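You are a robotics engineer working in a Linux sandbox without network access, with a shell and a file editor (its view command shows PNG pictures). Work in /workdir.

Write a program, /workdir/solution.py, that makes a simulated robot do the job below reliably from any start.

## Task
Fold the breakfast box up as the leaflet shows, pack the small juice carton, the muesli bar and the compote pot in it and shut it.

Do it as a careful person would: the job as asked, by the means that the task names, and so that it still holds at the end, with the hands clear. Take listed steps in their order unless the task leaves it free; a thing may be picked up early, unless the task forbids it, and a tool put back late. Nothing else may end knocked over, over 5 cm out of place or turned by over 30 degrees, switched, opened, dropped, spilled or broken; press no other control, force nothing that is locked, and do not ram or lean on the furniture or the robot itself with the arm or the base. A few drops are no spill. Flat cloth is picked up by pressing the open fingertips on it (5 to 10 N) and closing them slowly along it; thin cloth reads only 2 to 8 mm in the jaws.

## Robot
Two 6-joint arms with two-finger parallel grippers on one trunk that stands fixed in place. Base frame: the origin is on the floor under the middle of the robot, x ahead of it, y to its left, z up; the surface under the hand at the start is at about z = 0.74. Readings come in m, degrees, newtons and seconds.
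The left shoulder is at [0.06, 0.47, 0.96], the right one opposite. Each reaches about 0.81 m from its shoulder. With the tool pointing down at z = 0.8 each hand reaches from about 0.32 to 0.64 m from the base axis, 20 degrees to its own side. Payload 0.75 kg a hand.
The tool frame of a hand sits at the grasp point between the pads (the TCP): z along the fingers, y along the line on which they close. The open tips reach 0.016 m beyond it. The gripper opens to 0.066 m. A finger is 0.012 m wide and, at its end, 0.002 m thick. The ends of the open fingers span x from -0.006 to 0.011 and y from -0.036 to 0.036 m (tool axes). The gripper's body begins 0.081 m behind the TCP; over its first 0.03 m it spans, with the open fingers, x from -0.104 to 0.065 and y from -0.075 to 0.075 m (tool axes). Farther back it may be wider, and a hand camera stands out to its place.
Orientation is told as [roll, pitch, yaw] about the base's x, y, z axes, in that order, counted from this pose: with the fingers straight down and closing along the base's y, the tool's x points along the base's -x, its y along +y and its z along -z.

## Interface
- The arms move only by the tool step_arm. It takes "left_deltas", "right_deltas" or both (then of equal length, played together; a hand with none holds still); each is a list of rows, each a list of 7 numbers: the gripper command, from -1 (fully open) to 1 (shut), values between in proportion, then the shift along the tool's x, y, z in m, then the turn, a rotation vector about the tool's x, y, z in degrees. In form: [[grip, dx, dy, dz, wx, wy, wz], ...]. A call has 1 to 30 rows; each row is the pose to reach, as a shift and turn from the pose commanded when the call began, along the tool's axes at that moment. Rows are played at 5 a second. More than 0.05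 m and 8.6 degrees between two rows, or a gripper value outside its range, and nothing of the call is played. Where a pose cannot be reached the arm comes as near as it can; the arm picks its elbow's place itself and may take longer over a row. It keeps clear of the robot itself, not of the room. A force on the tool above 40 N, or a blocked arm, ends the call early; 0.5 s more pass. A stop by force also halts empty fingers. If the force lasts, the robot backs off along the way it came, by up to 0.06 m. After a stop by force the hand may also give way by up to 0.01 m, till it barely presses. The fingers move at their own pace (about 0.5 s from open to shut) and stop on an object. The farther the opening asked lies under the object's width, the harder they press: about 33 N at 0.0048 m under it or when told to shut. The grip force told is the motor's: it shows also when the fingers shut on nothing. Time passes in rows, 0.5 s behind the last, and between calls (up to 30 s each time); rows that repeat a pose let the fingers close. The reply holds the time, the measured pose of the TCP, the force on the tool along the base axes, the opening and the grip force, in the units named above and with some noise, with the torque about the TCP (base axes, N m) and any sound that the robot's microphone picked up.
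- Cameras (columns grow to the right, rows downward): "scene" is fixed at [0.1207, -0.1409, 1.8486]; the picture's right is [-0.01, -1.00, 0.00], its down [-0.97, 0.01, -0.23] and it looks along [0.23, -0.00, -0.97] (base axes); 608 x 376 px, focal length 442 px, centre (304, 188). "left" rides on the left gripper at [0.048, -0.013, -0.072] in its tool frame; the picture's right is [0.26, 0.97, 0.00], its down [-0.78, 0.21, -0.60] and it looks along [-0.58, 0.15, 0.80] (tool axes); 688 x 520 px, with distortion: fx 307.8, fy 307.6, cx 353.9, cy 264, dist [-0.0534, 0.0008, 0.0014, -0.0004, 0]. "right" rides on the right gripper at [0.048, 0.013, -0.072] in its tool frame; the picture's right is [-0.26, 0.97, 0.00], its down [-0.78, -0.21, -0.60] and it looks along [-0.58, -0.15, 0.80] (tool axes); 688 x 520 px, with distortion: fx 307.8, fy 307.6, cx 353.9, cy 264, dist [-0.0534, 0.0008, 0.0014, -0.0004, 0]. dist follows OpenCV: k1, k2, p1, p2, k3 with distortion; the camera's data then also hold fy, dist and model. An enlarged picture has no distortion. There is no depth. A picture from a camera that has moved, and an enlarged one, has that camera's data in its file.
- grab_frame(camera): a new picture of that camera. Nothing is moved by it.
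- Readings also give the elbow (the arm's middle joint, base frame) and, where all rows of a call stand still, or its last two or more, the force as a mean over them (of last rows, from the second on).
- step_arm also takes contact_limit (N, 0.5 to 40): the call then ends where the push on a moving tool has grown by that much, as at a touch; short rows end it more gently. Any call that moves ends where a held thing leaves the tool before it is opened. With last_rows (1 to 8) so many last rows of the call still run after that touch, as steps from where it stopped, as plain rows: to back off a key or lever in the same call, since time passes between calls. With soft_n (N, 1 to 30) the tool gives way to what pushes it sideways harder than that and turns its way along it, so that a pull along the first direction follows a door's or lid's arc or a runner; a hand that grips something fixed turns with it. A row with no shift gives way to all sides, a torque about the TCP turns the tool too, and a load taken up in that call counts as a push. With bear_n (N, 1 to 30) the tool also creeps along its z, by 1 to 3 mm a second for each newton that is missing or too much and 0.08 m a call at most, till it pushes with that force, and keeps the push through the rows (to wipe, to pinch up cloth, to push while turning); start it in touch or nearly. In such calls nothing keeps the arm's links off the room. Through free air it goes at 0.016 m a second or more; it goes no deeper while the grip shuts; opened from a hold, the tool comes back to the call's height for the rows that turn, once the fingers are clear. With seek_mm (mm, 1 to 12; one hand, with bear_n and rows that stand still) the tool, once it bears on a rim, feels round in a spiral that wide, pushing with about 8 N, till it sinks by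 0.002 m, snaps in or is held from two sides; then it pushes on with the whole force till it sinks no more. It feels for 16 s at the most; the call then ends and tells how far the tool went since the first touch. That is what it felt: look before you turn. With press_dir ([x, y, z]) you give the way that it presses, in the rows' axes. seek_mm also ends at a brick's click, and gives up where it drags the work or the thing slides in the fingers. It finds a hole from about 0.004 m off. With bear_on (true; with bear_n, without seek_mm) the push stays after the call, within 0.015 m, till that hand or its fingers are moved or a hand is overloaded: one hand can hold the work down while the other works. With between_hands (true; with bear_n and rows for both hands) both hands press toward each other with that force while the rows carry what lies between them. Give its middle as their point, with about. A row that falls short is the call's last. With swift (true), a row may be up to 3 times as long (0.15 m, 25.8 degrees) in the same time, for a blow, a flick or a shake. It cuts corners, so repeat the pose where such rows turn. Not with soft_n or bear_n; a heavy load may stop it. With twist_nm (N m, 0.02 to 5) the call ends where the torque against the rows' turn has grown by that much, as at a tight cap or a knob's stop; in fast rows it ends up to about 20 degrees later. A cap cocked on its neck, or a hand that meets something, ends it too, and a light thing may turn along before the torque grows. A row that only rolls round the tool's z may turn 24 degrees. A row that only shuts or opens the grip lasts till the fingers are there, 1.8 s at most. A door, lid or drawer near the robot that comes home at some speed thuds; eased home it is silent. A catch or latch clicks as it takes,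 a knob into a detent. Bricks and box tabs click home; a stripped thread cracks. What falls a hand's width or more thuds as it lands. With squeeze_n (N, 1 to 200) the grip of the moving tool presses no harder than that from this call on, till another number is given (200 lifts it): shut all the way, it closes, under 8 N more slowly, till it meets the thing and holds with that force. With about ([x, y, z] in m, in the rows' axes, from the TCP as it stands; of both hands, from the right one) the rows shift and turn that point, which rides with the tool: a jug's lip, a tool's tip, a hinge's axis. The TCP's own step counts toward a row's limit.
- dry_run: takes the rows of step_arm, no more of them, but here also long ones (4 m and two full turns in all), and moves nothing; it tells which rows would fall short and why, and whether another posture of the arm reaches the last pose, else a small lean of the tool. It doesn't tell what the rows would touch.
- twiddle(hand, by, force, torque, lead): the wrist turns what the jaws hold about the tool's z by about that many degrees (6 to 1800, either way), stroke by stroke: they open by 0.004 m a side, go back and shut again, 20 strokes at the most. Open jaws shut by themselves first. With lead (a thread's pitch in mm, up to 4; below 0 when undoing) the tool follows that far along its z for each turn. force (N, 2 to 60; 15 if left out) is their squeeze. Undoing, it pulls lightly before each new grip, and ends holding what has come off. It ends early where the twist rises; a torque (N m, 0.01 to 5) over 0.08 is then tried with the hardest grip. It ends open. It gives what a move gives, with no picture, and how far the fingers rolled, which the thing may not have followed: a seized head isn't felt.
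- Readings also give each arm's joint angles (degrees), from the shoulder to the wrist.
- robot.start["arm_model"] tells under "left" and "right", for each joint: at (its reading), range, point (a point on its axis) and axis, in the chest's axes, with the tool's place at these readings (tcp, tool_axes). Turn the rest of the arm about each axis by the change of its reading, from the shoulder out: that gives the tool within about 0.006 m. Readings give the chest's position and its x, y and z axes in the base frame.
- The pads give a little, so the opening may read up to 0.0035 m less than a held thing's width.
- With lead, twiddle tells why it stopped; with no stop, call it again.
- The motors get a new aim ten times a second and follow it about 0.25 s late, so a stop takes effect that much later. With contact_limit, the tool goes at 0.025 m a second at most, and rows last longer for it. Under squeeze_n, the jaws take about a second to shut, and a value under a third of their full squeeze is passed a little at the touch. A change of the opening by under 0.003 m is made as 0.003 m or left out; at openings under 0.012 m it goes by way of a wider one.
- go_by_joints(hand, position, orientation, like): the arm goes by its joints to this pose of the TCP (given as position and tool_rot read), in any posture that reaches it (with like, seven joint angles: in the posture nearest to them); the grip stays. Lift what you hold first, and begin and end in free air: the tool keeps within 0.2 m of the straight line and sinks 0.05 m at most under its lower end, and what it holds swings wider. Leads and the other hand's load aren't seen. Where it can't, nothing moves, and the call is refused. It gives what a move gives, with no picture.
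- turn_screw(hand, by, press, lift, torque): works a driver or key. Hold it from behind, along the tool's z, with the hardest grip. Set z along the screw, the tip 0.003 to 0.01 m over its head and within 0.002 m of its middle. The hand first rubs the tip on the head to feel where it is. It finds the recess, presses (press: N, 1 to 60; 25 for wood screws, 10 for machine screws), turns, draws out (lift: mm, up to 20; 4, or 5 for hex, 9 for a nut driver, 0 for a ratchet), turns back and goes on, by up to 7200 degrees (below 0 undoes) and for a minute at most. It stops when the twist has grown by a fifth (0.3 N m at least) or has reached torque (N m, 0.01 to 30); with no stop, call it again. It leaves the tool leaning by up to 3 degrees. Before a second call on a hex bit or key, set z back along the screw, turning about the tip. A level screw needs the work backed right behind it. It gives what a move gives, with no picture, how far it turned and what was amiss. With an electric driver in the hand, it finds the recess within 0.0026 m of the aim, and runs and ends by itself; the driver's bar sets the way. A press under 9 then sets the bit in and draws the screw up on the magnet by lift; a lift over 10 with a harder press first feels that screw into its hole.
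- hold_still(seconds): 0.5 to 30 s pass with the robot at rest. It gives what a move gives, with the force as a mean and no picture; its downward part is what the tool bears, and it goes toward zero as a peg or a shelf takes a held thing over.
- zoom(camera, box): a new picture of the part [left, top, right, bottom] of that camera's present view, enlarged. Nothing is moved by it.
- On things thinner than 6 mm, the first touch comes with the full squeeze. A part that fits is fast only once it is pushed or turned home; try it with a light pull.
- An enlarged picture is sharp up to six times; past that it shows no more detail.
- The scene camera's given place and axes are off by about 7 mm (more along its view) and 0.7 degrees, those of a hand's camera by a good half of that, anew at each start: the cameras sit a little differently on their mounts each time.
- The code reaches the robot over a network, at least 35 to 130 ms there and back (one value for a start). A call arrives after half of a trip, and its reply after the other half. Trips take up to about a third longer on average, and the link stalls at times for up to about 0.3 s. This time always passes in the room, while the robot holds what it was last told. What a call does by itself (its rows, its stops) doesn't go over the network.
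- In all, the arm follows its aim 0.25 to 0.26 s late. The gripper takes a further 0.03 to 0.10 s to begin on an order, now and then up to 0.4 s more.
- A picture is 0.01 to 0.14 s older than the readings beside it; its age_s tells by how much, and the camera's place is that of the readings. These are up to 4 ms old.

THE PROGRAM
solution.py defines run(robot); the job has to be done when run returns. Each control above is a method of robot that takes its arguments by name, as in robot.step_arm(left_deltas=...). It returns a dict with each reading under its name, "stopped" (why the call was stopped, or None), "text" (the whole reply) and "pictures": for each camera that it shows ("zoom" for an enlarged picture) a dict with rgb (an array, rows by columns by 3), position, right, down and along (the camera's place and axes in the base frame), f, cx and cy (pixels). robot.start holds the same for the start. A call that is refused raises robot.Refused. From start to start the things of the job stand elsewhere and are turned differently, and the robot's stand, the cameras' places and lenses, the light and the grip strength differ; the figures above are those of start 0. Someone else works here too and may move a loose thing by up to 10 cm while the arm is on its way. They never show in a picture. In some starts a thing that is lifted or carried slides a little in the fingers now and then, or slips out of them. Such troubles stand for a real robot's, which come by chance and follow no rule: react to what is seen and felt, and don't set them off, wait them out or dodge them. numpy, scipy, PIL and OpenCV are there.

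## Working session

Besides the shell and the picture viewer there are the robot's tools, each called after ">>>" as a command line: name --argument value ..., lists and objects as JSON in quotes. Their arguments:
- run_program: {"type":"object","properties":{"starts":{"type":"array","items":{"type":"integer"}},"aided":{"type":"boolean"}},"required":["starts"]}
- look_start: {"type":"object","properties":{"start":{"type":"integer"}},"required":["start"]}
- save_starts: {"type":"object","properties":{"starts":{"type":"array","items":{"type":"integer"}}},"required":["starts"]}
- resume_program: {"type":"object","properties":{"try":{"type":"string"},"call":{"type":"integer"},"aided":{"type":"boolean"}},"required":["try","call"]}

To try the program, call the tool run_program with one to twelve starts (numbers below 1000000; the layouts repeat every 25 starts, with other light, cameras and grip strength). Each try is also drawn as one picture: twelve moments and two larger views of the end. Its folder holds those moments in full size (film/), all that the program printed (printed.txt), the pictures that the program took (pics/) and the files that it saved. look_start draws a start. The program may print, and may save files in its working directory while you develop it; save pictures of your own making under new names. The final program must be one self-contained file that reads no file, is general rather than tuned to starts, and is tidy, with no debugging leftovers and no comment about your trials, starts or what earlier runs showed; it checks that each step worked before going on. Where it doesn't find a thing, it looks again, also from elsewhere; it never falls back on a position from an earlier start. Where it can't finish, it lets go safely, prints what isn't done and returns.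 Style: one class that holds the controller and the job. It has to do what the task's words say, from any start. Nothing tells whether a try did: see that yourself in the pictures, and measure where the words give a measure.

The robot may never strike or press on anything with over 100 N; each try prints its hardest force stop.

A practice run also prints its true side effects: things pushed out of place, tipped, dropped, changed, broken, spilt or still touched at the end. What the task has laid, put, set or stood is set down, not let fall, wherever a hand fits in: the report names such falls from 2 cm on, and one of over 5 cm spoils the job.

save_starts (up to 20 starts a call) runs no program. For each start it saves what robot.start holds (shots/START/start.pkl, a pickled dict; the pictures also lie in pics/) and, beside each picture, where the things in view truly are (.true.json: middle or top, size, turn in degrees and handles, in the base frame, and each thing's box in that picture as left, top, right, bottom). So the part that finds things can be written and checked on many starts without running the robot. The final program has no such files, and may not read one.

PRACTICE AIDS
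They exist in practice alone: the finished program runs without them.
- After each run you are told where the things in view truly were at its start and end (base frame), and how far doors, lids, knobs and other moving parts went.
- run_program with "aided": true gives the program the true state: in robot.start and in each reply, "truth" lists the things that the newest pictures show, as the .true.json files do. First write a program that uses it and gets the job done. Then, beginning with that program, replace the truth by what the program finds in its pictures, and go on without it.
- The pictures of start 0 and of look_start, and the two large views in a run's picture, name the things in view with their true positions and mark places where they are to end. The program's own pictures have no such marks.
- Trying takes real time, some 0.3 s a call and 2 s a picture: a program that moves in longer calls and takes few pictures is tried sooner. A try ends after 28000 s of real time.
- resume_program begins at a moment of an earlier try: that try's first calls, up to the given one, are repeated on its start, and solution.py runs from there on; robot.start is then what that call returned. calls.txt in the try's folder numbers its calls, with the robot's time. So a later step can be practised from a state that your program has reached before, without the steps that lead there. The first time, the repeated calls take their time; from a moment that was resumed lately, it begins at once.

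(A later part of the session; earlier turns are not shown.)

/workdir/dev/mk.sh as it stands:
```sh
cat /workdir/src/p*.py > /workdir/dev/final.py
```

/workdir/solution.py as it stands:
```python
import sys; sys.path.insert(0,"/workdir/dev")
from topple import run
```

```bash
cd /workdir; sh dev/mk.sh; cp dev/final.py solution.py; cp dev/final.py dev/final_095.py; python -m pyflakes solution.py 2>/dev/null; wc solution.py; grep -n "open(\|import \|pickle\|truth" solution.py
```

```text
  1927  12901 104312 solution.py
6:from contextlib import suppress
7:from itertools import product
8:from types import SimpleNamespace
10:import cv2
11:import numpy as np
12:from scipy.optimize import least_squares
13:from scipy.spatial.transform import Rotation
```

>>> run_program --starts '[516,517,518,519,520,521,522,523,524,525,526,527]'

```text
start 516: the program ran to its end; ended at 936 s after 563 calls; force stops 0; side effects: none; picture: runs/095_start516/film.png
truly, at the start (base frame, m): breakfast box middle [0.296, -0.071, 0.741], turned -130.0 degrees; small juice carton middle [0.354, -0.313, 0.758], turned 31.0 degrees; breakfast box inside top [0.299, -0.074, 0.742], turned -130.0 degrees; muesli bar middle [0.56, 0.36, 0.749], turned 50.0 degrees; compote pot middle [0.48, -0.376, 0.757], turned -147.0 degrees; breakfast box right lid wing middle [0.354, -0.276, 0.741], turned to -0.0 degrees (shut 90.0, open 0.0); breakfast box left outer wall middle [0.382, 0.032, 0.741], turned to -0.0 degrees (shut 90.0, open 0.0); breakfast box left wall top middle [0.402, 0.056, 0.741], turned to -0.0 degrees (shut 90.0, open 0.0); breakfast box left front ear middle [0.313, 0.083, 0.741], turned to -0.0 degrees (shut 90.0, open 0.0); breakfast box left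 inner wall middle [0.422, 0.08, 0.741], turned to -0.0 degrees (shut 90.0, open 0.0); breakfast box tuck flap middle [0.493, -0.236, 0.741], turned to 0.0 degrees (shut 90.0, open 0.0); breakfast box left back ear middle [0.444, -0.027, 0.741], turned to -0.0 degrees (shut 90.0, open 0.0); breakfast box lid middle [0.429, -0.183, 0.741], turned to -0.0 degrees (shut 90.0, open 0.0); breakfast box front wall middle [0.229, -0.015, 0.741], turned to 0.0 degrees (shut 90.0, open 0.0); breakfast box right back ear middle [0.279, -0.226, 0.741], turned to 0.0 degrees (shut 90.0, open 0.0); breakfast box back wall middle [0.363, -0.128, 0.741], turned to 0.0 degrees (shut 90.0, open 0.0)
truly, at the end (base frame, m): breakfast box right wall top middle [0.34, -0.129, 0.799], turned to 88.9 degrees (shut 90.0, open 0.0); breakfast box right front ear middle [0.307, -0.129, 0.769], turned to 89.5 degrees (shut 90.0, open 0.0); breakfast box right outer wall middle [0.34, -0.131, 0.77], turned to 89.6 degrees (shut 90.0, open 0.0); breakfast box right inner wall middle [0.34, -0.127, 0.77], turned to 91.0 degrees (shut 90.0, open 0.0); breakfast box right lid wing middle [0.339, -0.123, 0.775], turned to 90.3 degrees (shut 90.0, open 0.0); breakfast box left wall top middle [0.34, 0.078, 0.799], turned to 88.2 degrees (shut 90.0, open 0.0)
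truly, parts that move: breakfast box right lid wing turns from 90 (shut) to 0 (open) degrees: -0 at the start, -0 to 172 on the way, 90.3 at the end; breakfast box left outer wall turns from 90 (shut) to 0 (open) degrees: -0 at the start, -0 to 90.8 on the way, 89.6 at the end; breakfast box left wall top turns from 90 (shut) to 0 (open) degrees: -0 at the start, -0 to 103.2 on the way, 88.2 at the end; breakfast box left front ear turns from 90 (shut) to 0 (open) degrees: -0 at the start, -16.6 to 158.5 on the way, 89.5 at the end; breakfast box left inner wall turns from 90 (shut) to 0 (open) degrees: -0 at the start, -0 to 107.9 on the way, 91.6 at the end; breakfast box tuck flap turns from 90 (shut) to 0 (open) degrees: 0 at the start, 0 to 123.9 on the way, 88.3 at the end; breakfast box left back ear turns from 90 (shut) to 0 (open) degrees: -0 at the start, -19.2 to 160.8 on the way, 89.5 at the end; breakfast box lid turns from 90 (shut) to 0 (open) degrees: -0 at the start, -64.6 to 91.3 on the way, 91.2 at the end
The box is folded, packed and shut.

start 517: the program ran to its end; ended at 986 s after 616 calls; force stops 0; side effects: none; picture: runs/095_start517/film.png
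truly, at the start (base frame, m): breakfast box middle [0.397, -0.203, 0.741], turned -127.0 degrees; small juice carton middle [0.364, -0.395, 0.758], turned 166.0 degrees; breakfast box inside top [0.4, -0.206, 0.742], turned -127.0 degrees; muesli bar middle [0.434, 0.274, 0.749], turned -38.0 degrees; compote pot middle [0.698, -0.245, 0.757], turned -100.0 degrees; breakfast box left front ear middle [0.407, -0.049, 0.741], turned to -0.0 degrees (shut 90.0, open 0.0); breakfast box front wall middle [0.327, -0.15, 0.741], turned to -0.0 degrees (shut 90.0, open 0.0); breakfast box left outer wall middle [0.479, -0.096, 0.741], turned to -0.0 degrees (shut 90.0, open 0.0); breakfast box left wall top middle [0.498, -0.072, 0.741], turned to -0.0 degrees (shut 90.0, open 0.0); breakfast box left inner wall middle [0.517, -0.047, 0.741], turned to -0.0 degrees (shut 90.0, open 0.0); breakfast box right back ear middle [0.386, -0.358, 0.741], turned to -0.0 degrees (shut 90.0, open 0.0); breakfast box right lid wing middle [0.464, -0.405, 0.741], turned to 0.0 degrees (shut 90.0, open 0.0); breakfast box right outer wall middle [0.314, -0.311, 0.741], turned to -0.0 degrees (shut 90.0, open 0.0); breakfast box right wall top middle [0.295, -0.335, 0.741], turned to 0.0 degrees (shut 90.0, open 0.0); breakfast box back wall middle [0.466, -0.257, 0.741], turned to -0.0 degrees (shut 90.0, open 0.0); breakfast box right inner wall middle [0.277, -0.36, 0.741], turned to 0.0 degrees (shut 90.0, open 0.0)
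truly, at the end (base frame, m): breakfast box right wall top middle [0.349, -0.122, 0.799], turned to 89.0 degrees (shut 90.0, open 0.0); breakfast box right outer wall middle [0.349, -0.124, 0.77], turned to 89.6 degrees (shut 90.0, open 0.0); breakfast box right inner wall middle [0.349, -0.119, 0.77], turned to 91.2 degrees (shut 90.0, open 0.0); breakfast box left wall top middle [0.345, 0.086, 0.799], turned to 87.8 degrees (shut 90.0, open 0.0); breakfast box left outer wall middle [0.345, 0.088, 0.77], turned to 89.6 degrees (shut 90.0, open 0.0)
truly, parts that move: breakfast box left front ear turns from 90 (shut) to 0 (open) degrees: -0 at the start, -17.4 to 164 on the way, 89.5 at the end; breakfast box front wall turns from 90 (shut) to 0 (open) degrees: -0 at the start, -0 to 148.7 on the way, 89.1 at the end; breakfast box left outer wall turns from 90 (shut) to 0 (open) degrees: -0 at the start, -0 to 90.9 on the way, 89.6 at the end; breakfast box left wall top turns from 90 (shut) to 0 (open) degrees: -0 at the start, -0.1 to 102.6 on the way, 87.8 at the end; breakfast box left inner wall turns from 90 (shut) to 0 (open) degrees: -0 at the start, -0.1 to 103.1 on the way, 92 at the end; breakfast box right back ear turns from 90 (shut) to 0 (open) degrees: -0 at the start, -28.8 to 164.8 on the way, 89.5 at the end; breakfast box right lid wing turns from 90 (shut) to 0 (open) degrees: 0 at the start, 0 to 172 on the way, 90.6 at the end; breakfast box right outer wall turns from 90 (shut) to 0 (open) degrees: -0 at the start, -0 to 90.7 on the way, 89.6 at the end
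The box is folded, packed and shut.

start 518: the program ran to its end; ended at 954 s after 580 calls; force stops 0; side effects: none; picture: runs/095_start518/film.png
truly, at the start (base frame, m): breakfast box middle [0.323, -0.047, 0.741], turned -84.0 degrees; small juice carton middle [0.453, -0.272, 0.756], turned -70.0 degrees; breakfast box inside top [0.327, -0.047, 0.742], turned -84.0 degrees; muesli bar middle [0.536, 0.3, 0.749], turned 127.0 degrees; compote pot middle [0.561, -0.174, 0.759], turned 177.0 degrees; breakfast box right back ear middle [0.422, -0.167, 0.741], turned to -0.0 degrees (shut 90.0, open 0.0); breakfast box right inner wall middle [0.344, -0.243, 0.741], turned to -0.0 degrees (shut 90.0, open 0.0); breakfast box right wall top middle [0.341, -0.213, 0.741], turned to -0.0 degrees (shut 90.0, open 0.0); breakfast box right outer wall middle [0.338, -0.182, 0.741], turned to -0.0 degrees (shut 90.0, open 0.0); breakfast box left outer wall middle [0.308, 0.087, 0.741], turned to -0.0 degrees (shut 90.0, open 0.0); breakfast box left wall top middle [0.305, 0.118, 0.741], turned to -0.0 degrees (shut 90.0, open 0.0); breakfast box left back ear middle [0.394, 0.09, 0.741], turned to -0.0 degrees (shut 90.0, open 0.0); breakfast box right lid wing middle [0.511, -0.147, 0.741], turned to -0.0 degrees (shut 90.0, open 0.0); breakfast box left inner wall middle [0.301, 0.149, 0.741], turned to -0.0 degrees (shut 90.0, open 0.0); breakfast box left front ear middle [0.223, 0.072, 0.741], turned to -0.0 degrees (shut 90.0, open 0.0); breakfast box left lid wing middle [0.485, 0.09, 0.741], turned to 0.0 degrees (shut 90.0, open 0.0)
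truly, at the end (base frame, m): breakfast box right wall top middle [0.35, -0.121, 0.799], turned to 95.4 degrees (shut 90.0, open 0.0); breakfast box right inner wall middle [0.35, -0.118, 0.77], turned to 84.2 degrees (shut 90.0, open 0.0); breakfast box left wall top middle [0.358, 0.087, 0.799], turned to 88.5 degrees (shut 90.0, open 0.0); breakfast box left outer wall middle [0.358, 0.089, 0.77], turned to 89.6 degrees (shut 90.0, open 0.0)
truly, parts that move: breakfast box right back ear turns from 90 (shut) to 0 (open) degrees: -0 at the start, -29.2 to 162.9 on the way, 89.5 at the end; breakfast box right inner wall turns from 90 (shut) to 0 (open) degrees: -0 at the start, -0 to 103.5 on the way, 84.2 at the end; breakfast box right wall top turns from 90 (shut) to 0 (open) degrees: -0 at the start, -0 to 103.7 on the way, 95.4 at the end; breakfast box right outer wall turns from 90 (shut) to 0 (open) degrees: -0 at the start, -0 to 90.6 on the way, 89.6 at the end; breakfast box left outer wall turns from 90 (shut) to 0 (open) degrees: -0 at the start, -0 to 90.9 on the way, 89.6 at the end; breakfast box left wall top turns from 90 (shut) to 0 (open) degrees: -0 at the start, -0 to 103.5 on the way, 88.5 at the end; breakfast box left back ear turns from 90 (shut) to 0 (open) degrees: -0 at the start, -17.6 to 161.8 on the way, 89.5 at the end; breakfast box right lid wing turns from 90 (shut) to 0 (open) degrees: -0 at the start, -0 to 172 on the way, 92.9 at the end
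The box is folded, packed and shut.

start 519: the program ran to its end; ended at 1012 s after 600 calls; force stops 0; side effects: none; picture: runs/095_start519/film.png
truly, at the start (base frame, m): breakfast box middle [0.299, 0.045, 0.741], turned -53.0 degrees; small juice carton middle [0.403, -0.259, 0.756], turned 134.0 degrees; breakfast box inside top [0.302, 0.047, 0.742], turned -53.0 degrees; muesli bar middle [0.454, 0.517, 0.749], turned 108.0 degrees; compote pot middle [0.549, -0.133, 0.757], turned -51.0 degrees; breakfast box left lid wing middle [0.366, 0.246, 0.741], turned to 0.0 degrees (shut 90.0, open 0.0); breakfast box right front ear middle [0.309, -0.11, 0.741], turned to -0.0 degrees (shut 90.0, open 0.0); breakfast box lid middle [0.437, 0.15, 0.741], turned to -0.0 degrees (shut 90.0, open 0.0); breakfast box right outer wall middle [0.381, -0.063, 0.741], turned to 0.0 degrees (shut 90.0, open 0.0); breakfast box right wall top middle [0.4, -0.088, 0.741], turned to 0.0 degrees (shut 90.0, open 0.0); breakfast box back wall middle [0.369, 0.098, 0.741], turned to -0.0 degrees (shut 90.0, open 0.0); breakfast box left back ear middle [0.289, 0.2, 0.741], turned to 0.0 degrees (shut 90.0, open 0.0); breakfast box right inner wall middle [0.418, -0.112, 0.741], turned to 0.0 degrees (shut 90.0, open 0.0); breakfast box tuck flap middle [0.503, 0.201, 0.741], turned to -0.0 degrees (shut 90.0, open 0.0); breakfast box right back ear middle [0.446, -0.006, 0.741], turned to 0.0 degrees (shut 90.0, open 0.0); breakfast box front wall middle [0.23, -0.008, 0.741], turned to 0.0 degrees (shut 90.0, open 0.0)
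truly, at the end (base frame, m): breakfast box right wall top middle [0.363, -0.121, 0.799], turned to 90.5 degrees (shut 90.0, open 0.0); breakfast box right front ear middle [0.33, -0.121, 0.769], turned to 89.5 degrees (shut 90.0, open 0.0); breakfast box right outer wall middle [0.363, -0.123, 0.77], turned to 89.6 degrees (shut 90.0, open 0.0); breakfast box right inner wall middle [0.363, -0.119, 0.77], turned to 89.8 degrees (shut 90.0, open 0.0); breakfast box right lid wing middle [0.362, -0.114, 0.775], turned to 92.1 degrees (shut 90.0, open 0.0); breakfast box left wall top middle [0.362, 0.086, 0.799], turned to 87.8 degrees (shut 90.0, open 0.0); breakfast box left outer wall middle [0.362, 0.089, 0.77], turned to 89.6 degrees (shut 90.0, open 0.0)
truly, parts that move: breakfast box left lid wing turns from 90 (shut) to 0 (open) degrees: 0 at the start, 0 to 172 on the way, 95.4 at the end; breakfast box right front ear turns from 90 (shut) to 0 (open) degrees: -0 at the start, -29.6 to 164 on the way, 89.5 at the end; breakfast box lid turns from 90 (shut) to 0 (open) degrees: -0 at the start, -63.1 to 90.9 on the way, 90.9 at the end; breakfast box right outer wall turns from 90 (shut) to 0 (open) degrees: 0 at the start, 0 to 90.5 on the way, 89.6 at the end; breakfast box right wall top turns from 90 (shut) to 0 (open) degrees: 0 at the start, 0 to 103.6 on the way, 90.5 at the end; breakfast box back wall turns from 90 (shut) to 0 (open) degrees: -0 at the start, -0 to 147.9 on the way, 91.2 at the end; breakfast box left back ear turns from 90 (shut) to 0 (open) degrees: 0 at the start, -16.3 to 164.1 on the way, 89.5 at the end; breakfast box right inner wall turns from 90 (shut) to 0 (open) degrees: 0 at the start, 0 to 106.7 on the way, 89.8 at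 the end
The box is folded, packed and shut.

start 520: the program ran to its end; ended at 939 s after 559 calls; force stops 0; side effects: none; picture: runs/095_start520/film.png
truly, at the start (base frame, m): breakfast box middle [0.35, -0.121, 0.741], turned -57.0 degrees; small juice carton middle [0.498, -0.35, 0.758], turned 98.0 degrees; breakfast box inside top [0.353, -0.119, 0.742], turned -57.0 degrees; muesli bar middle [0.542, 0.347, 0.749], turned -70.0 degrees; compote pot middle [0.601, -0.342, 0.757], turned -93.0 degrees; breakfast box right wall top middle [0.441, -0.26, 0.741], turned to -0.0 degrees (shut 90.0, open 0.0); breakfast box right inner wall middle [0.458, -0.286, 0.741], turned to -0.0 degrees (shut 90.0, open 0.0); breakfast box right outer wall middle [0.424, -0.234, 0.741], turned to -0.0 degrees (shut 90.0, open 0.0); breakfast box right front ear middle [0.349, -0.277, 0.741], turned to -0.0 degrees (shut 90.0, open 0.0); breakfast box right back ear middle [0.492, -0.182, 0.741], turned to 0.0 degrees (shut 90.0, open 0.0); breakfast box front wall middle [0.277, -0.169, 0.741], turned to 0.0 degrees (shut 90.0, open 0.0); breakfast box right lid wing middle [0.562, -0.124, 0.741], turned to 0.0 degrees (shut 90.0, open 0.0); breakfast box back wall middle [0.423, -0.073, 0.741], turned to -0.0 degrees (shut 90.0, open 0.0); breakfast box left inner wall middle [0.241, 0.043, 0.741], turned to 0.0 degrees (shut 90.0, open 0.0); breakfast box left wall top middle [0.258, 0.017, 0.741], turned to 0.0 degrees (shut 90.0, open 0.0); breakfast box left outer wall middle [0.275, -0.009, 0.741], turned to -0.0 degrees (shut 90.0, open 0.0)
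truly, at the end (base frame, m): breakfast box right wall top middle [0.348, -0.127, 0.799], turned to 95.6 degrees (shut 90.0, open 0.0); breakfast box right inner wall middle [0.348, -0.125, 0.77], turned to 83.7 degrees (shut 90.0, open 0.0); breakfast box left wall top middle [0.355, 0.08, 0.799], turned to 88.5 degrees (shut 90.0, open 0.0)
truly, parts that move: breakfast box right wall top turns from 90 (shut) to 0 (open) degrees: -0 at the start, -0 to 103.3 on the way, 95.6 at the end; breakfast box right inner wall turns from 90 (shut) to 0 (open) degrees: -0 at the start, -0 to 102.9 on the way, 83.7 at the end; breakfast box right outer wall turns from 90 (shut) to 0 (open) degrees: -0 at the start, -0 to 90.8 on the way, 89.6 at the end; breakfast box right front ear turns from 90 (shut) to 0 (open) degrees: -0 at the start, -30.7 to 158.5 on the way, 89.5 at the end; breakfast box right back ear turns from 90 (shut) to 0 (open) degrees: 0 at the start, -29.8 to 163.8 on the way, 89.5 at the end; breakfast box front wall turns from 90 (shut) to 0 (open) degrees: 0 at the start, 0 to 149 on the way, 89.3 at the end; breakfast box right lid wing turns from 90 (shut) to 0 (open) degrees: 0 at the start, 0 to 172 on the way, 93 at the end; breakfast box back wall turns from 90 (shut) to 0 (open) degrees: -0 at the start, -0 to 148.2 on the way, 91 at the end
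The box is folded, packed and shut.

start 521: the program ran to its end; ended at 961 s after 561 calls; force stops 0; side effects: none; picture: runs/095_start521/film.png
truly, at the start (base frame, m): breakfast box middle [0.32, -0.174, 0.741], turned -100.0 degrees; small juice carton middle [0.42, -0.413, 0.756], turned 152.0 degrees; breakfast box inside top [0.324, -0.175, 0.742], turned -100.0 degrees; muesli bar middle [0.582, 0.266, 0.749], turned 102.0 degrees; compote pot middle [0.477, -0.289, 0.759], turned 70.0 degrees; breakfast box left inner wall middle [0.356, 0.02, 0.741], turned to -0.0 degrees (shut 90.0, open 0.0); breakfast box left wall top middle [0.35, -0.011, 0.741], turned to -0.0 degrees (shut 90.0, open 0.0); breakfast box left outer wall middle [0.345, -0.041, 0.741], turned to -0.0 degrees (shut 90.0, open 0.0); breakfast box left front ear middle [0.259, -0.032, 0.741], turned to -0.0 degrees (shut 90.0, open 0.0); breakfast box left back ear middle [0.428, -0.063, 0.741], turned to 0.0 degrees (shut 90.0, open 0.0); breakfast box left lid wing middle [0.515, -0.089, 0.741], turned to 0.0 degrees (shut 90.0, open 0.0); breakfast box front wall middle [0.234, -0.158, 0.741], turned to -0.0 degrees (shut 90.0, open 0.0); breakfast box back wall middle [0.406, -0.19, 0.741], turned to -0.0 degrees (shut 90.0, open 0.0); breakfast box right back ear middle [0.381, -0.317, 0.741], turned to 0.0 degrees (shut 90.0, open 0.0); breakfast box right inner wall middle [0.285, -0.368, 0.741], turned to -0.0 degrees (shut 90.0, open 0.0); breakfast box right wall top middle [0.29, -0.338, 0.741], turned to -0.0 degrees (shut 90.0, open 0.0)
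truly, at the end (base frame, m): breakfast box right wall top middle [0.345, -0.115, 0.799], turned to 94.8 degrees (shut 90.0, open 0.0); breakfast box right front ear middle [0.312, -0.114, 0.769], turned to 89.5 degrees (shut 90.0, open 0.0); breakfast box right outer wall middle [0.345, -0.117, 0.77], turned to 89.6 degrees (shut 90.0, open 0.0); breakfast box right inner wall middle [0.345, -0.112, 0.77], turned to 84.5 degrees (shut 90.0, open 0.0); breakfast box right lid wing middle [0.344, -0.108, 0.775], turned to 92.4 degrees (shut 90.0, open 0.0); breakfast box left wall top middle [0.348, 0.092, 0.799], turned to 89.4 degrees (shut 90.0, open 0.0); breakfast box left outer wall middle [0.348, 0.095, 0.77], turned to 89.6 degrees (shut 90.0, open 0.0); breakfast box left inner wall middle [0.348, 0.09, 0.77], turned to 90.3 degrees (shut 90.0, open 0.0); breakfast box left lid wing middle [0.347, 0.085, 0.775], turned to 91.8 degrees (shut 90.0, open 0.0)
truly, parts that move: breakfast box left inner wall turns from 90 (shut) to 0 (open) degrees: -0 at the start, -0 to 107.2 on the way, 90.3 at the end; breakfast box left wall top turns from 90 (shut) to 0 (open) degrees: -0 at the start, -0 to 103.5 on the way, 89.4 at the end; breakfast box left outer wall turns from 90 (shut) to 0 (open) degrees: -0 at the start, -0 to 90.7 on the way, 89.6 at the end; breakfast box left front ear turns from 90 (shut) to 0 (open) degrees: -0 at the start, -17.3 to 157.6 on the way, 89.5 at the end; breakfast box left back ear turns from 90 (shut) to 0 (open) degrees: 0 at the start, -19.4 to 160.9 on the way, 89.5 at the end; breakfast box left lid wing turns from 90 (shut) to 0 (open) degrees: 0 at the start, 0 to 172 on the way, 91.8 at the end; breakfast box front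 wall turns from 90 (shut) to 0 (open) degrees: -0 at the start, -0 to 148.6 on the way, 89.3 at the end; breakfast box back wall turns from 90 (shut) to 0 (open) degrees: -0 at the start, -0 to 148.9 on the way, 90.6 at the end
The box is folded, packed and shut.

start 522: the program ran to its end; ended at 992 s after 615 calls; force stops 0; side effects: none; picture: runs/095_start522/film.png
truly, at the start (base frame, m): breakfast box middle [0.32, 0.07, 0.741], turned -69.0 degrees; small juice carton middle [0.461, -0.308, 0.756], turned 28.0 degrees; breakfast box inside top [0.324, 0.072, 0.742], turned -69.0 degrees; muesli bar middle [0.457, 0.353, 0.749], turned -63.0 degrees; compote pot middle [0.523, -0.175, 0.757], turned 175.0 degrees; breakfast box right wall top middle [0.379, -0.085, 0.741], turned to 0.0 degrees (shut 90.0, open 0.0); breakfast box right outer wall middle [0.368, -0.056, 0.741], turned to 0.0 degrees (shut 90.0, open 0.0); breakfast box right inner wall middle [0.39, -0.114, 0.741], turned to 0.0 degrees (shut 90.0, open 0.0); breakfast box right front ear middle [0.285, -0.081, 0.741], turned to -0.0 degrees (shut 90.0, open 0.0); breakfast box right back ear middle [0.446, -0.02, 0.741], turned to 0.0 degrees (shut 90.0, open 0.0); breakfast box back wall middle [0.402, 0.101, 0.741], turned to -0.0 degrees (shut 90.0, open 0.0); breakfast box left outer wall middle [0.272, 0.196, 0.741], turned to 0.0 degrees (shut 90.0, open 0.0); breakfast box left back ear middle [0.355, 0.222, 0.741], turned to 0.0 degrees (shut 90.0, open 0.0); breakfast box front wall middle [0.239, 0.039, 0.741], turned to 0.0 degrees (shut 90.0, open 0.0); breakfast box left wall top middle [0.261, 0.226, 0.741], turned to 0.0 degrees (shut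 90.0, open 0.0); breakfast box left front ear middle [0.194, 0.161, 0.741], turned to -0.0 degrees (shut 90.0, open 0.0)
truly, at the end (base frame, m): breakfast box right wall top middle [0.356, -0.122, 0.799], turned to 92.3 degrees (shut 90.0, open 0.0); breakfast box right outer wall middle [0.356, -0.125, 0.77], turned to 89.6 degrees (shut 90.0, open 0.0); breakfast box right inner wall middle [0.356, -0.12, 0.77], turned to 88.0 degrees (shut 90.0, open 0.0); breakfast box right lid wing middle [0.355, -0.116, 0.775], turned to 90.8 degrees (shut 90.0, open 0.0); breakfast box left wall top middle [0.363, 0.085, 0.799], turned to 87.7 degrees (shut 90.0, open 0.0); breakfast box left outer wall middle [0.363, 0.087, 0.77], turned to 89.6 degrees (shut 90.0, open 0.0)
truly, parts that move: breakfast box right wall top turns from 90 (shut) to 0 (open) degrees: 0 at the start, 0 to 103.1 on the way, 92.3 at the end; breakfast box right outer wall turns from 90 (shut) to 0 (open) degrees: 0 at the start, 0 to 90.8 on the way, 89.6 at the end; breakfast box right inner wall turns from 90 (shut) to 0 (open) degrees: 0 at the start, 0 to 103.5 on the way, 88 at the end; breakfast box right front ear turns from 90 (shut) to 0 (open) degrees: -0 at the start, -32.4 to 161.7 on the way, 89.5 at the end; breakfast box right back ear turns from 90 (shut) to 0 (open) degrees: 0 at the start, -28.9 to 163.3 on the way, 89.5 at the end; breakfast box back wall turns from 90 (shut) to 0 (open) degrees: -0 at the start, -0 to 148.7 on the way, 90.9 at the end; breakfast box left outer wall turns from 90 (shut) to 0 (open) degrees: 0 at the start, 0 to 90.9 on the way, 89.6 at the end; breakfast box left back ear turns from 90 (shut) to 0 (open) degrees: 0 at the start, -17.7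 to 162.5 on the way, 89.5 at the end
The box is folded, packed and shut.

start 523: the program ran to its end; ended at 897 s after 548 calls; force stops 0; side effects: none; picture: runs/095_start523/film.png
truly, at the start (base frame, m): breakfast box middle [0.289, -0.022, 0.741], turned -90.0 degrees; small juice carton middle [0.425, -0.41, 0.756], turned -33.0 degrees; breakfast box inside top [0.293, -0.022, 0.742], turned -90.0 degrees; muesli bar middle [0.421, 0.18, 0.749], turned 179.0 degrees; compote pot middle [0.422, -0.3, 0.757], turned 109.0 degrees; breakfast box back wall middle [0.376, -0.022, 0.741], turned to -0.0 degrees (shut 90.0, open 0.0); breakfast box left back ear middle [0.375, 0.107, 0.741], turned to 0.0 degrees (shut 90.0, open 0.0); breakfast box left outer wall middle [0.289, 0.113, 0.741], turned to 0.0 degrees (shut 90.0, open 0.0); breakfast box left wall top middle [0.29, 0.145, 0.741], turned to 0.0 degrees (shut 90.0, open 0.0); breakfast box left lid wing middle [0.465, 0.096, 0.741], turned to 0.0 degrees (shut 90.0, open 0.0); breakfast box lid middle [0.462, -0.023, 0.741], turned to -0.0 degrees (shut 90.0, open 0.0); breakfast box left inner wall middle [0.29, 0.175, 0.741], turned to 0.0 degrees (shut 90.0, open 0.0); breakfast box front wall middle [0.201, -0.021, 0.741], turned to 0.0 degrees (shut 90.0, open 0.0); breakfast box left front ear middle [0.203, 0.108, 0.741], turned to -0.0 degrees (shut 90.0, open 0.0); breakfast box right back ear middle [0.374, -0.152, 0.741], turned to 0.0 degrees (shut 90.0, open 0.0); breakfast box right outer wall middle [0.288, -0.157, 0.741], turned to 0.0 degrees (shut 90.0, open 0.0)
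truly, at the end (base frame, m): breakfast box right wall top middle [0.348, -0.118, 0.799], turned to 95.1 degrees (shut 90.0, open 0.0); breakfast box right front ear middle [0.315, -0.116, 0.769], turned to 89.5 degrees (shut 90.0, open 0.0); breakfast box right outer wall middle [0.348, -0.12, 0.77], turned to 89.6 degrees (shut 90.0, open 0.0); breakfast box right inner wall middle [0.348, -0.115, 0.77], turned to 84.3 degrees (shut 90.0, open 0.0); breakfast box right lid wing middle [0.347, -0.112, 0.775], turned to 89.3 degrees (shut 90.0, open 0.0); breakfast box left wall top middle [0.354, 0.09, 0.799], turned to 89.6 degrees (shut 90.0, open 0.0); breakfast box left outer wall middle [0.355, 0.092, 0.77], turned to 89.6 degrees (shut 90.0, open 0.0); breakfast box left inner wall middle [0.354, 0.087, 0.77], turned to 90.1 degrees (shut 90.0, open 0.0)
truly, parts that move: breakfast box back wall turns from 90 (shut) to 0 (open) degrees: -0 at the start, -0 to 149.2 on the way, 91.3 at the end; breakfast box left back ear turns from 90 (shut) to 0 (open) degrees: 0 at the start, -19.3 to 160.4 on the way, 89.5 at the end; breakfast box left outer wall turns from 90 (shut) to 0 (open) degrees: 0 at the start, 0 to 90.9 on the way, 89.6 at the end; breakfast box left wall top turns from 90 (shut) to 0 (open) degrees: 0 at the start, 0 to 103.2 on the way, 89.6 at the end; breakfast box left lid wing turns from 90 (shut) to 0 (open) degrees: 0 at the start, 0 to 172 on the way, 94.5 at the end; breakfast box lid turns from 90 (shut) to 0 (open) degrees: -0 at the start, -63.8 to 90.8 on the way, 90.8 at the end; breakfast box left inner wall turns from 90 (shut) to 0 (open) degrees: 0 at the start, 0 to 108.2 on the way, 90.1 at the end; breakfast box front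 wall turns from 90 (shut) to 0 (open) degrees: 0 at the start, 0 to 148 on the way, 89.1 at the end
The box is folded, packed and shut.

start 524: the program ran to its end; ended at 906 s after 552 calls; force stops 0; side effects: none; picture: runs/095_start524/film.png
truly, at the start (base frame, m): breakfast box middle [0.285, 0.024, 0.741], turned -125.0 degrees; small juice carton middle [0.486, -0.401, 0.756], turned 34.0 degrees; breakfast box inside top [0.289, 0.022, 0.742], turned -125.0 degrees; muesli bar middle [0.385, 0.25, 0.75], turned -44.0 degrees; compote pot middle [0.589, -0.289, 0.757], turned 12.0 degrees; breakfast box right lid wing middle [0.361, -0.175, 0.741], turned to 0.0 degrees (shut 90.0, open 0.0); breakfast box right back ear middle [0.282, -0.131, 0.741], turned to 0.0 degrees (shut 90.0, open 0.0); breakfast box lid middle [0.428, -0.076, 0.741], turned to -0.0 degrees (shut 90.0, open 0.0); breakfast box left outer wall middle [0.363, 0.135, 0.741], turned to -0.0 degrees (shut 90.0, open 0.0); breakfast box tuck flap middle [0.496, -0.124, 0.741], turned to -0.0 degrees (shut 90.0, open 0.0); breakfast box left wall top middle [0.381, 0.16, 0.741], turned to -0.0 degrees (shut 90.0, open 0.0); breakfast box left front ear middle [0.289, 0.179, 0.741], turned to -0.0 degrees (shut 90.0, open 0.0); breakfast box left inner wall middle [0.399, 0.185, 0.741], turned to -0.0 degrees (shut 90.0, open 0.0); breakfast box back wall middle [0.357, -0.026, 0.741], turned to -0.0 degrees (shut 90.0, open 0.0); breakfast box left back ear middle [0.43, 0.081, 0.741], turned to 0.0 degrees (shut 90.0, open 0.0); breakfast box right outer wall middle [0.208, -0.086, 0.741], turned to -0.0 degrees (shut 90.0, open 0.0)
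truly, at the end (base frame, m): breakfast box right wall top middle [0.348, -0.123, 0.799], turned to 92.1 degrees (shut 90.0, open 0.0); breakfast box right front ear middle [0.315, -0.122, 0.769], turned to 89.5 degrees (shut 90.0, open 0.0); breakfast box right outer wall middle [0.348, -0.125, 0.77], turned to 89.6 degrees (shut 90.0, open 0.0); breakfast box right inner wall middle [0.348, -0.12, 0.77], turned to 88.2 degrees (shut 90.0, open 0.0); breakfast box right lid wing middle [0.347, -0.117, 0.775], turned to 89.2 degrees (shut 90.0, open 0.0); breakfast box left wall top middle [0.353, 0.085, 0.799], turned to 88.4 degrees (shut 90.0, open 0.0); breakfast box left outer wall middle [0.353, 0.087, 0.77], turned to 89.6 degrees (shut 90.0, open 0.0)
truly, parts that move: breakfast box right lid wing turns from 90 (shut) to 0 (open) degrees: 0 at the start, 0 to 172 on the way, 89.2 at the end; breakfast box right back ear turns from 90 (shut) to 0 (open) degrees: 0 at the start, -27.2 to 164 on the way, 89.5 at the end; breakfast box lid turns from 90 (shut) to 0 (open) degrees: -0 at the start, -64.5 to 90.9 on the way, 90.8 at the end; breakfast box left outer wall turns from 90 (shut) to 0 (open) degrees: -0 at the start, -0 to 91 on the way, 89.6 at the end; breakfast box tuck flap turns from 90 (shut) to 0 (open) degrees: -0 at the start, -0 to 125.7 on the way, 88.7 at the end; breakfast box left wall top turns from 90 (shut) to 0 (open) degrees: -0 at the start, -0 to 102.2 on the way, 88.4 at the end; breakfast box left front ear turns from 90 (shut) to 0 (open) degrees: -0 at the start, -18.7 to 164.9 on the way, 89.5 at the end; breakfast box left inner wall turns from 90 (shut) to 0 (open) degrees: -0 at the start, -0 to 107.9 on the way, 91.4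 at the end
The box is folded, packed and shut.

start 525: the program ran to its end; ended at 948 s after 548 calls; force stops 0; side effects: none; picture: runs/095_start525/film.png
truly, at the start (base frame, m): breakfast box middle [0.292, -0.204, 0.741], turned -116.0 degrees; small juice carton middle [0.383, -0.514, 0.756], turned -114.0 degrees; breakfast box inside top [0.295, -0.206, 0.742], turned -116.0 degrees; muesli bar middle [0.317, 0.365, 0.749], turned -145.0 degrees; compote pot middle [0.611, -0.245, 0.757], turned 164.0 degrees; breakfast box left front ear middle [0.272, -0.05, 0.741], turned to -0.0 degrees (shut 90.0, open 0.0); breakfast box left inner wall middle [0.379, -0.027, 0.741], turned to 0.0 degrees (shut 90.0, open 0.0); breakfast box left wall top middle [0.365, -0.055, 0.741], turned to 0.0 degrees (shut 90.0, open 0.0); breakfast box left outer wall middle [0.351, -0.083, 0.741], turned to 0.0 degrees (shut 90.0, open 0.0); breakfast box right lid wing middle [0.397, -0.389, 0.741], turned to 0.0 degrees (shut 90.0, open 0.0); breakfast box right back ear middle [0.312, -0.358, 0.741], turned to 0.0 degrees (shut 90.0, open 0.0); breakfast box front wall middle [0.214, -0.165, 0.741], turned to 0.0 degrees (shut 90.0, open 0.0); breakfast box left back ear middle [0.426, -0.126, 0.741], turned to 0.0 degrees (shut 90.0, open 0.0); breakfast box lid middle [0.448, -0.281, 0.741], turned to -0.0 degrees (shut 90.0, open 0.0); breakfast box right inner wall middle [0.204, -0.381, 0.741], turned to 0.0 degrees (shut 90.0, open 0.0); breakfast box right outer wall middle [0.232, -0.325, 0.741], turned to 0.0 degrees (shut 90.0, open 0.0)
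truly, at the end (base frame, m): breakfast box right wall top middle [0.348, -0.121, 0.799], turned to 95.3 degrees (shut 90.0, open 0.0); breakfast box right outer wall middle [0.348, -0.124, 0.77], turned to 89.6 degrees (shut 90.0, open 0.0); breakfast box right inner wall middle [0.348, -0.119, 0.77], turned to 84.9 degrees (shut 90.0, open 0.0); breakfast box right lid wing middle [0.347, -0.115, 0.775], turned to 91.2 degrees (shut 90.0, open 0.0); breakfast box left wall top middle [0.345, 0.086, 0.799], turned to 89.5 degrees (shut 90.0, open 0.0); breakfast box left outer wall middle [0.345, 0.088, 0.77], turned to 89.6 degrees (shut 90.0, open 0.0); breakfast box left inner wall middle [0.345, 0.083, 0.77], turned to 90.2 degrees (shut 90.0, open 0.0); breakfast box left lid wing middle [0.344, 0.078, 0.775], turned to 94.5 degrees (shut 90.0, open 0.0)
truly, parts that move: breakfast box left front ear turns from 90 (shut) to 0 (open) degrees: -0 at the start, -15.8 to 162.1 on the way, 89.5 at the end; breakfast box left inner wall turns from 90 (shut) to 0 (open) degrees: 0 at the start, 0 to 104.5 on the way, 90.2 at the end; breakfast box left wall top turns from 90 (shut) to 0 (open) degrees: 0 at the start, 0 to 103.1 on the way, 89.5 at the end; breakfast box left outer wall turns from 90 (shut) to 0 (open) degrees: 0 at the start, 0 to 90.8 on the way, 89.6 at the end; breakfast box right lid wing turns from 90 (shut) to 0 (open) degrees: 0 at the start, 0 to 172 on the way, 91.2 at the end; breakfast box right back ear turns from 90 (shut) to 0 (open) degrees: 0 at the start, -29 to 162.9 on the way, 89.5 at the end; breakfast box front wall turns from 90 (shut) to 0 (open) degrees: 0 at the start, 0 to 147.6 on the way, 89.1 at the end; breakfast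 box left back ear turns from 90 (shut) to 0 (open) degrees: 0 at the start, -17.8 to 162 on the way, 89.5 at the end
The box is folded, packed and shut.

start 526: the program ran to its end; ended at 940 s after 576 calls; force stops 0; side effects: none; picture: runs/095_start526/film.png
truly, at the start (base frame, m): breakfast box middle [0.264, -0.081, 0.741], turned -113.0 degrees; small juice carton middle [0.453, -0.298, 0.758], turned 171.0 degrees; breakfast box inside top [0.268, -0.082, 0.742], turned -113.0 degrees; muesli bar middle [0.465, 0.386, 0.749], turned 132.0 degrees; compote pot middle [0.597, -0.319, 0.757], turned 18.0 degrees; breakfast box left inner wall middle [0.34, 0.101, 0.741], turned to -0.0 degrees (shut 90.0, open 0.0); breakfast box left wall top middle [0.328, 0.073, 0.741], turned to -0.0 degrees (shut 90.0, open 0.0); breakfast box left outer wall middle [0.316, 0.044, 0.741], turned to -0.0 degrees (shut 90.0, open 0.0); breakfast box left back ear middle [0.393, 0.005, 0.741], turned to 0.0 degrees (shut 90.0, open 0.0); breakfast box left front ear middle [0.235, 0.072, 0.741], turned to -0.0 degrees (shut 90.0, open 0.0); breakfast box left lid wing middle [0.472, -0.038, 0.741], turned to 0.0 degrees (shut 90.0, open 0.0); breakfast box right lid wing middle [0.38, -0.258, 0.741], turned to -0.0 degrees (shut 90.0, open 0.0); breakfast box right back ear middle [0.293, -0.233, 0.741], turned to 0.0 degrees (shut 90.0, open 0.0); breakfast box back wall middle [0.345, -0.114, 0.741], turned to -0.0 degrees (shut 90.0, open 0.0); breakfast box front wall middle [0.184, -0.047, 0.741], turned to 0.0 degrees (shut 90.0, open 0.0); breakfast box lid middle [0.424, -0.148, 0.741], turned to -0.0 degrees (shut 90.0, open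 0.0)
truly, at the end (base frame, m): breakfast box right wall top middle [0.349, -0.124, 0.799], turned to 94.5 degrees (shut 90.0, open 0.0); breakfast box right outer wall middle [0.349, -0.126, 0.77], turned to 89.6 degrees (shut 90.0, open 0.0); breakfast box right inner wall middle [0.349, -0.121, 0.77], turned to 85.8 degrees (shut 90.0, open 0.0); breakfast box right lid wing middle [0.348, -0.117, 0.775], turned to 90.6 degrees (shut 90.0, open 0.0); breakfast box left wall top middle [0.353, 0.084, 0.799], turned to 89.0 degrees (shut 90.0, open 0.0); breakfast box left outer wall middle [0.353, 0.086, 0.77], turned to 89.6 degrees (shut 90.0, open 0.0)
truly, parts that move: breakfast box left inner wall turns from 90 (shut) to 0 (open) degrees: -0 at the start, -0 to 103.6 on the way, 90.7 at the end; breakfast box left wall top turns from 90 (shut) to 0 (open) degrees: -0 at the start, -0 to 103.1 on the way, 89 at the end; breakfast box left outer wall turns from 90 (shut) to 0 (open) degrees: -0 at the start, -0 to 90.9 on the way, 89.6 at the end; breakfast box left back ear turns from 90 (shut) to 0 (open) degrees: 0 at the start, -18 to 159.5 on the way, 89.5 at the end; breakfast box left front ear turns from 90 (shut) to 0 (open) degrees: -0 at the start, -16.3 to 159.3 on the way, 89.5 at the end; breakfast box left lid wing turns from 90 (shut) to 0 (open) degrees: 0 at the start, 0 to 172 on the way, 91.4 at the end; breakfast box right lid wing turns from 90 (shut) to 0 (open) degrees: -0 at the start, -0 to 172 on the way, 90.6 at the end; breakfast box right back ear turns from 90 (shut) to 0 (open) degrees: 0 at the start, -29.8 to 163.4 on the way, 89.5 at the end
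The box is folded, packed and shut.

start 527: the program ran to its end; ended at 930 s after 563 calls; force stops 0; side effects: none; picture: runs/095_start527/film.png
truly, at the start (base frame, m): breakfast box middle [0.319, 0.108, 0.741], turned -57.0 degrees; small juice carton middle [0.495, -0.398, 0.756], turned 71.0 degrees; breakfast box inside top [0.323, 0.11, 0.742], turned -57.0 degrees; muesli bar middle [0.489, 0.377, 0.75], turned -97.0 degrees; compote pot middle [0.537, -0.215, 0.757], turned 0.0 degrees; breakfast box back wall middle [0.393, 0.156, 0.741], turned to -0.0 degrees (shut 90.0, open 0.0); breakfast box front wall middle [0.246, 0.061, 0.741], turned to 0.0 degrees (shut 90.0, open 0.0); breakfast box left outer wall middle [0.246, 0.222, 0.741], turned to 0.0 degrees (shut 90.0, open 0.0); breakfast box left back ear middle [0.322, 0.263, 0.741], turned to 0.0 degrees (shut 90.0, open 0.0); breakfast box left wall top middle [0.229, 0.248, 0.741], turned to -0.0 degrees (shut 90.0, open 0.0); breakfast box right outer wall middle [0.393, -0.005, 0.741], turned to -0.0 degrees (shut 90.0, open 0.0); breakfast box left front ear middle [0.177, 0.17, 0.741], turned to -0.0 degrees (shut 90.0, open 0.0); breakfast box lid middle [0.466, 0.202, 0.741], turned to -0.0 degrees (shut 90.0, open 0.0); breakfast box right back ear middle [0.462, 0.046, 0.741], turned to 0.0 degrees (shut 90.0, open 0.0); breakfast box right front ear middle [0.317, -0.047, 0.741], turned to -0.0 degrees (shut 90.0, open 0.0); breakfast box left inner wall middle [0.213, 0.274, 0.741], turned to 0.0 degrees (shut 90.0, open 0.0)
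truly, at the end (base frame, m): breakfast box right wall top middle [0.35, -0.131, 0.799], turned to 91.4 degrees (shut 90.0, open 0.0); breakfast box right outer wall middle [0.35, -0.133, 0.77], turned to 89.6 degrees (shut 90.0, open 0.0); breakfast box right inner wall middle [0.35, -0.128, 0.77], turned to 88.9 degrees (shut 90.0, open 0.0); breakfast box right lid wing middle [0.349, -0.125, 0.775], turned to 87.9 degrees (shut 90.0, open 0.0); breakfast box left wall top middle [0.35, 0.077, 0.799], turned to 88.2 degrees (shut 90.0, open 0.0)
truly, parts that move: breakfast box back wall turns from 90 (shut) to 0 (open) degrees: -0 at the start, -0 to 149.1 on the way, 91.1 at the end; breakfast box front wall turns from 90 (shut) to 0 (open) degrees: 0 at the start, 0 to 148.3 on the way, 89.3 at the end; breakfast box left outer wall turns from 90 (shut) to 0 (open) degrees: 0 at the start, 0 to 90.9 on the way, 89.6 at the end; breakfast box left back ear turns from 90 (shut) to 0 (open) degrees: 0 at the start, -19.2 to 156.6 on the way, 89.5 at the end; breakfast box left wall top turns from 90 (shut) to 0 (open) degrees: -0 at the start, -0 to 103.1 on the way, 88.2 at the end; breakfast box right outer wall turns from 90 (shut) to 0 (open) degrees: -0 at the start, -0 to 90.4 on the way, 89.6 at the end; breakfast box left front ear turns from 90 (shut) to 0 (open) degrees: -0 at the start, -18.7 to 164.3 on the way, 89.5 at the end; breakfast box lid turns from 90 (shut) to 0 (open) degrees: -0 at the start, -64.3 to 91.1 on the way, 91 at the end
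The box is folded, packed and shut.
```

```bash
cd /workdir; python dev/ends.py '095*'; cat dev/ends.py | head -30
```

```text
import sys,glob,os,re
from PIL import Image,ImageDraw,ImageOps
runs=sorted(glob.glob('/workdir/runs/'+sys.argv[1]))
def tiles(r):
    ps=sorted(glob.glob(r+'/pics/*.png'),key=lambda p:int(os.path.basename(p).split('_')[0]))
    n=[int(os.path.basename(p).split('_')[0]) for p in ps]
    single=[p for p,k in zip(ps,n) if k-1 not in n and k+1 not in n and 'zoom' not in p and 'scene' not in p]
    return [single[-1],ps[-2],ps[-1]]
W,H=330,250
for part in range(0,len(runs),12):
    rs=runs[part:part+12]
    im=Image.new('RGB',(6*W,((len(rs)+1)//2)*H))
    for i,r in enumerate(rs):
        for j,p in enumerate(tiles(r)):
            t=Image.open(p).convert('RGB')
            t=ImageOps.autocontrast(t,1).resize((W,H),Image.LANCZOS)
            ImageDraw.Draw(t).text((4,4),r.split('start')[-1]+' '+os.path.basename(p),fill=(255,255,0))
            im.paste(t,((i%2*3+j)*W,i//2*H))
    im.save('/workdir/dev/ends%d.png'%(part//12))
```

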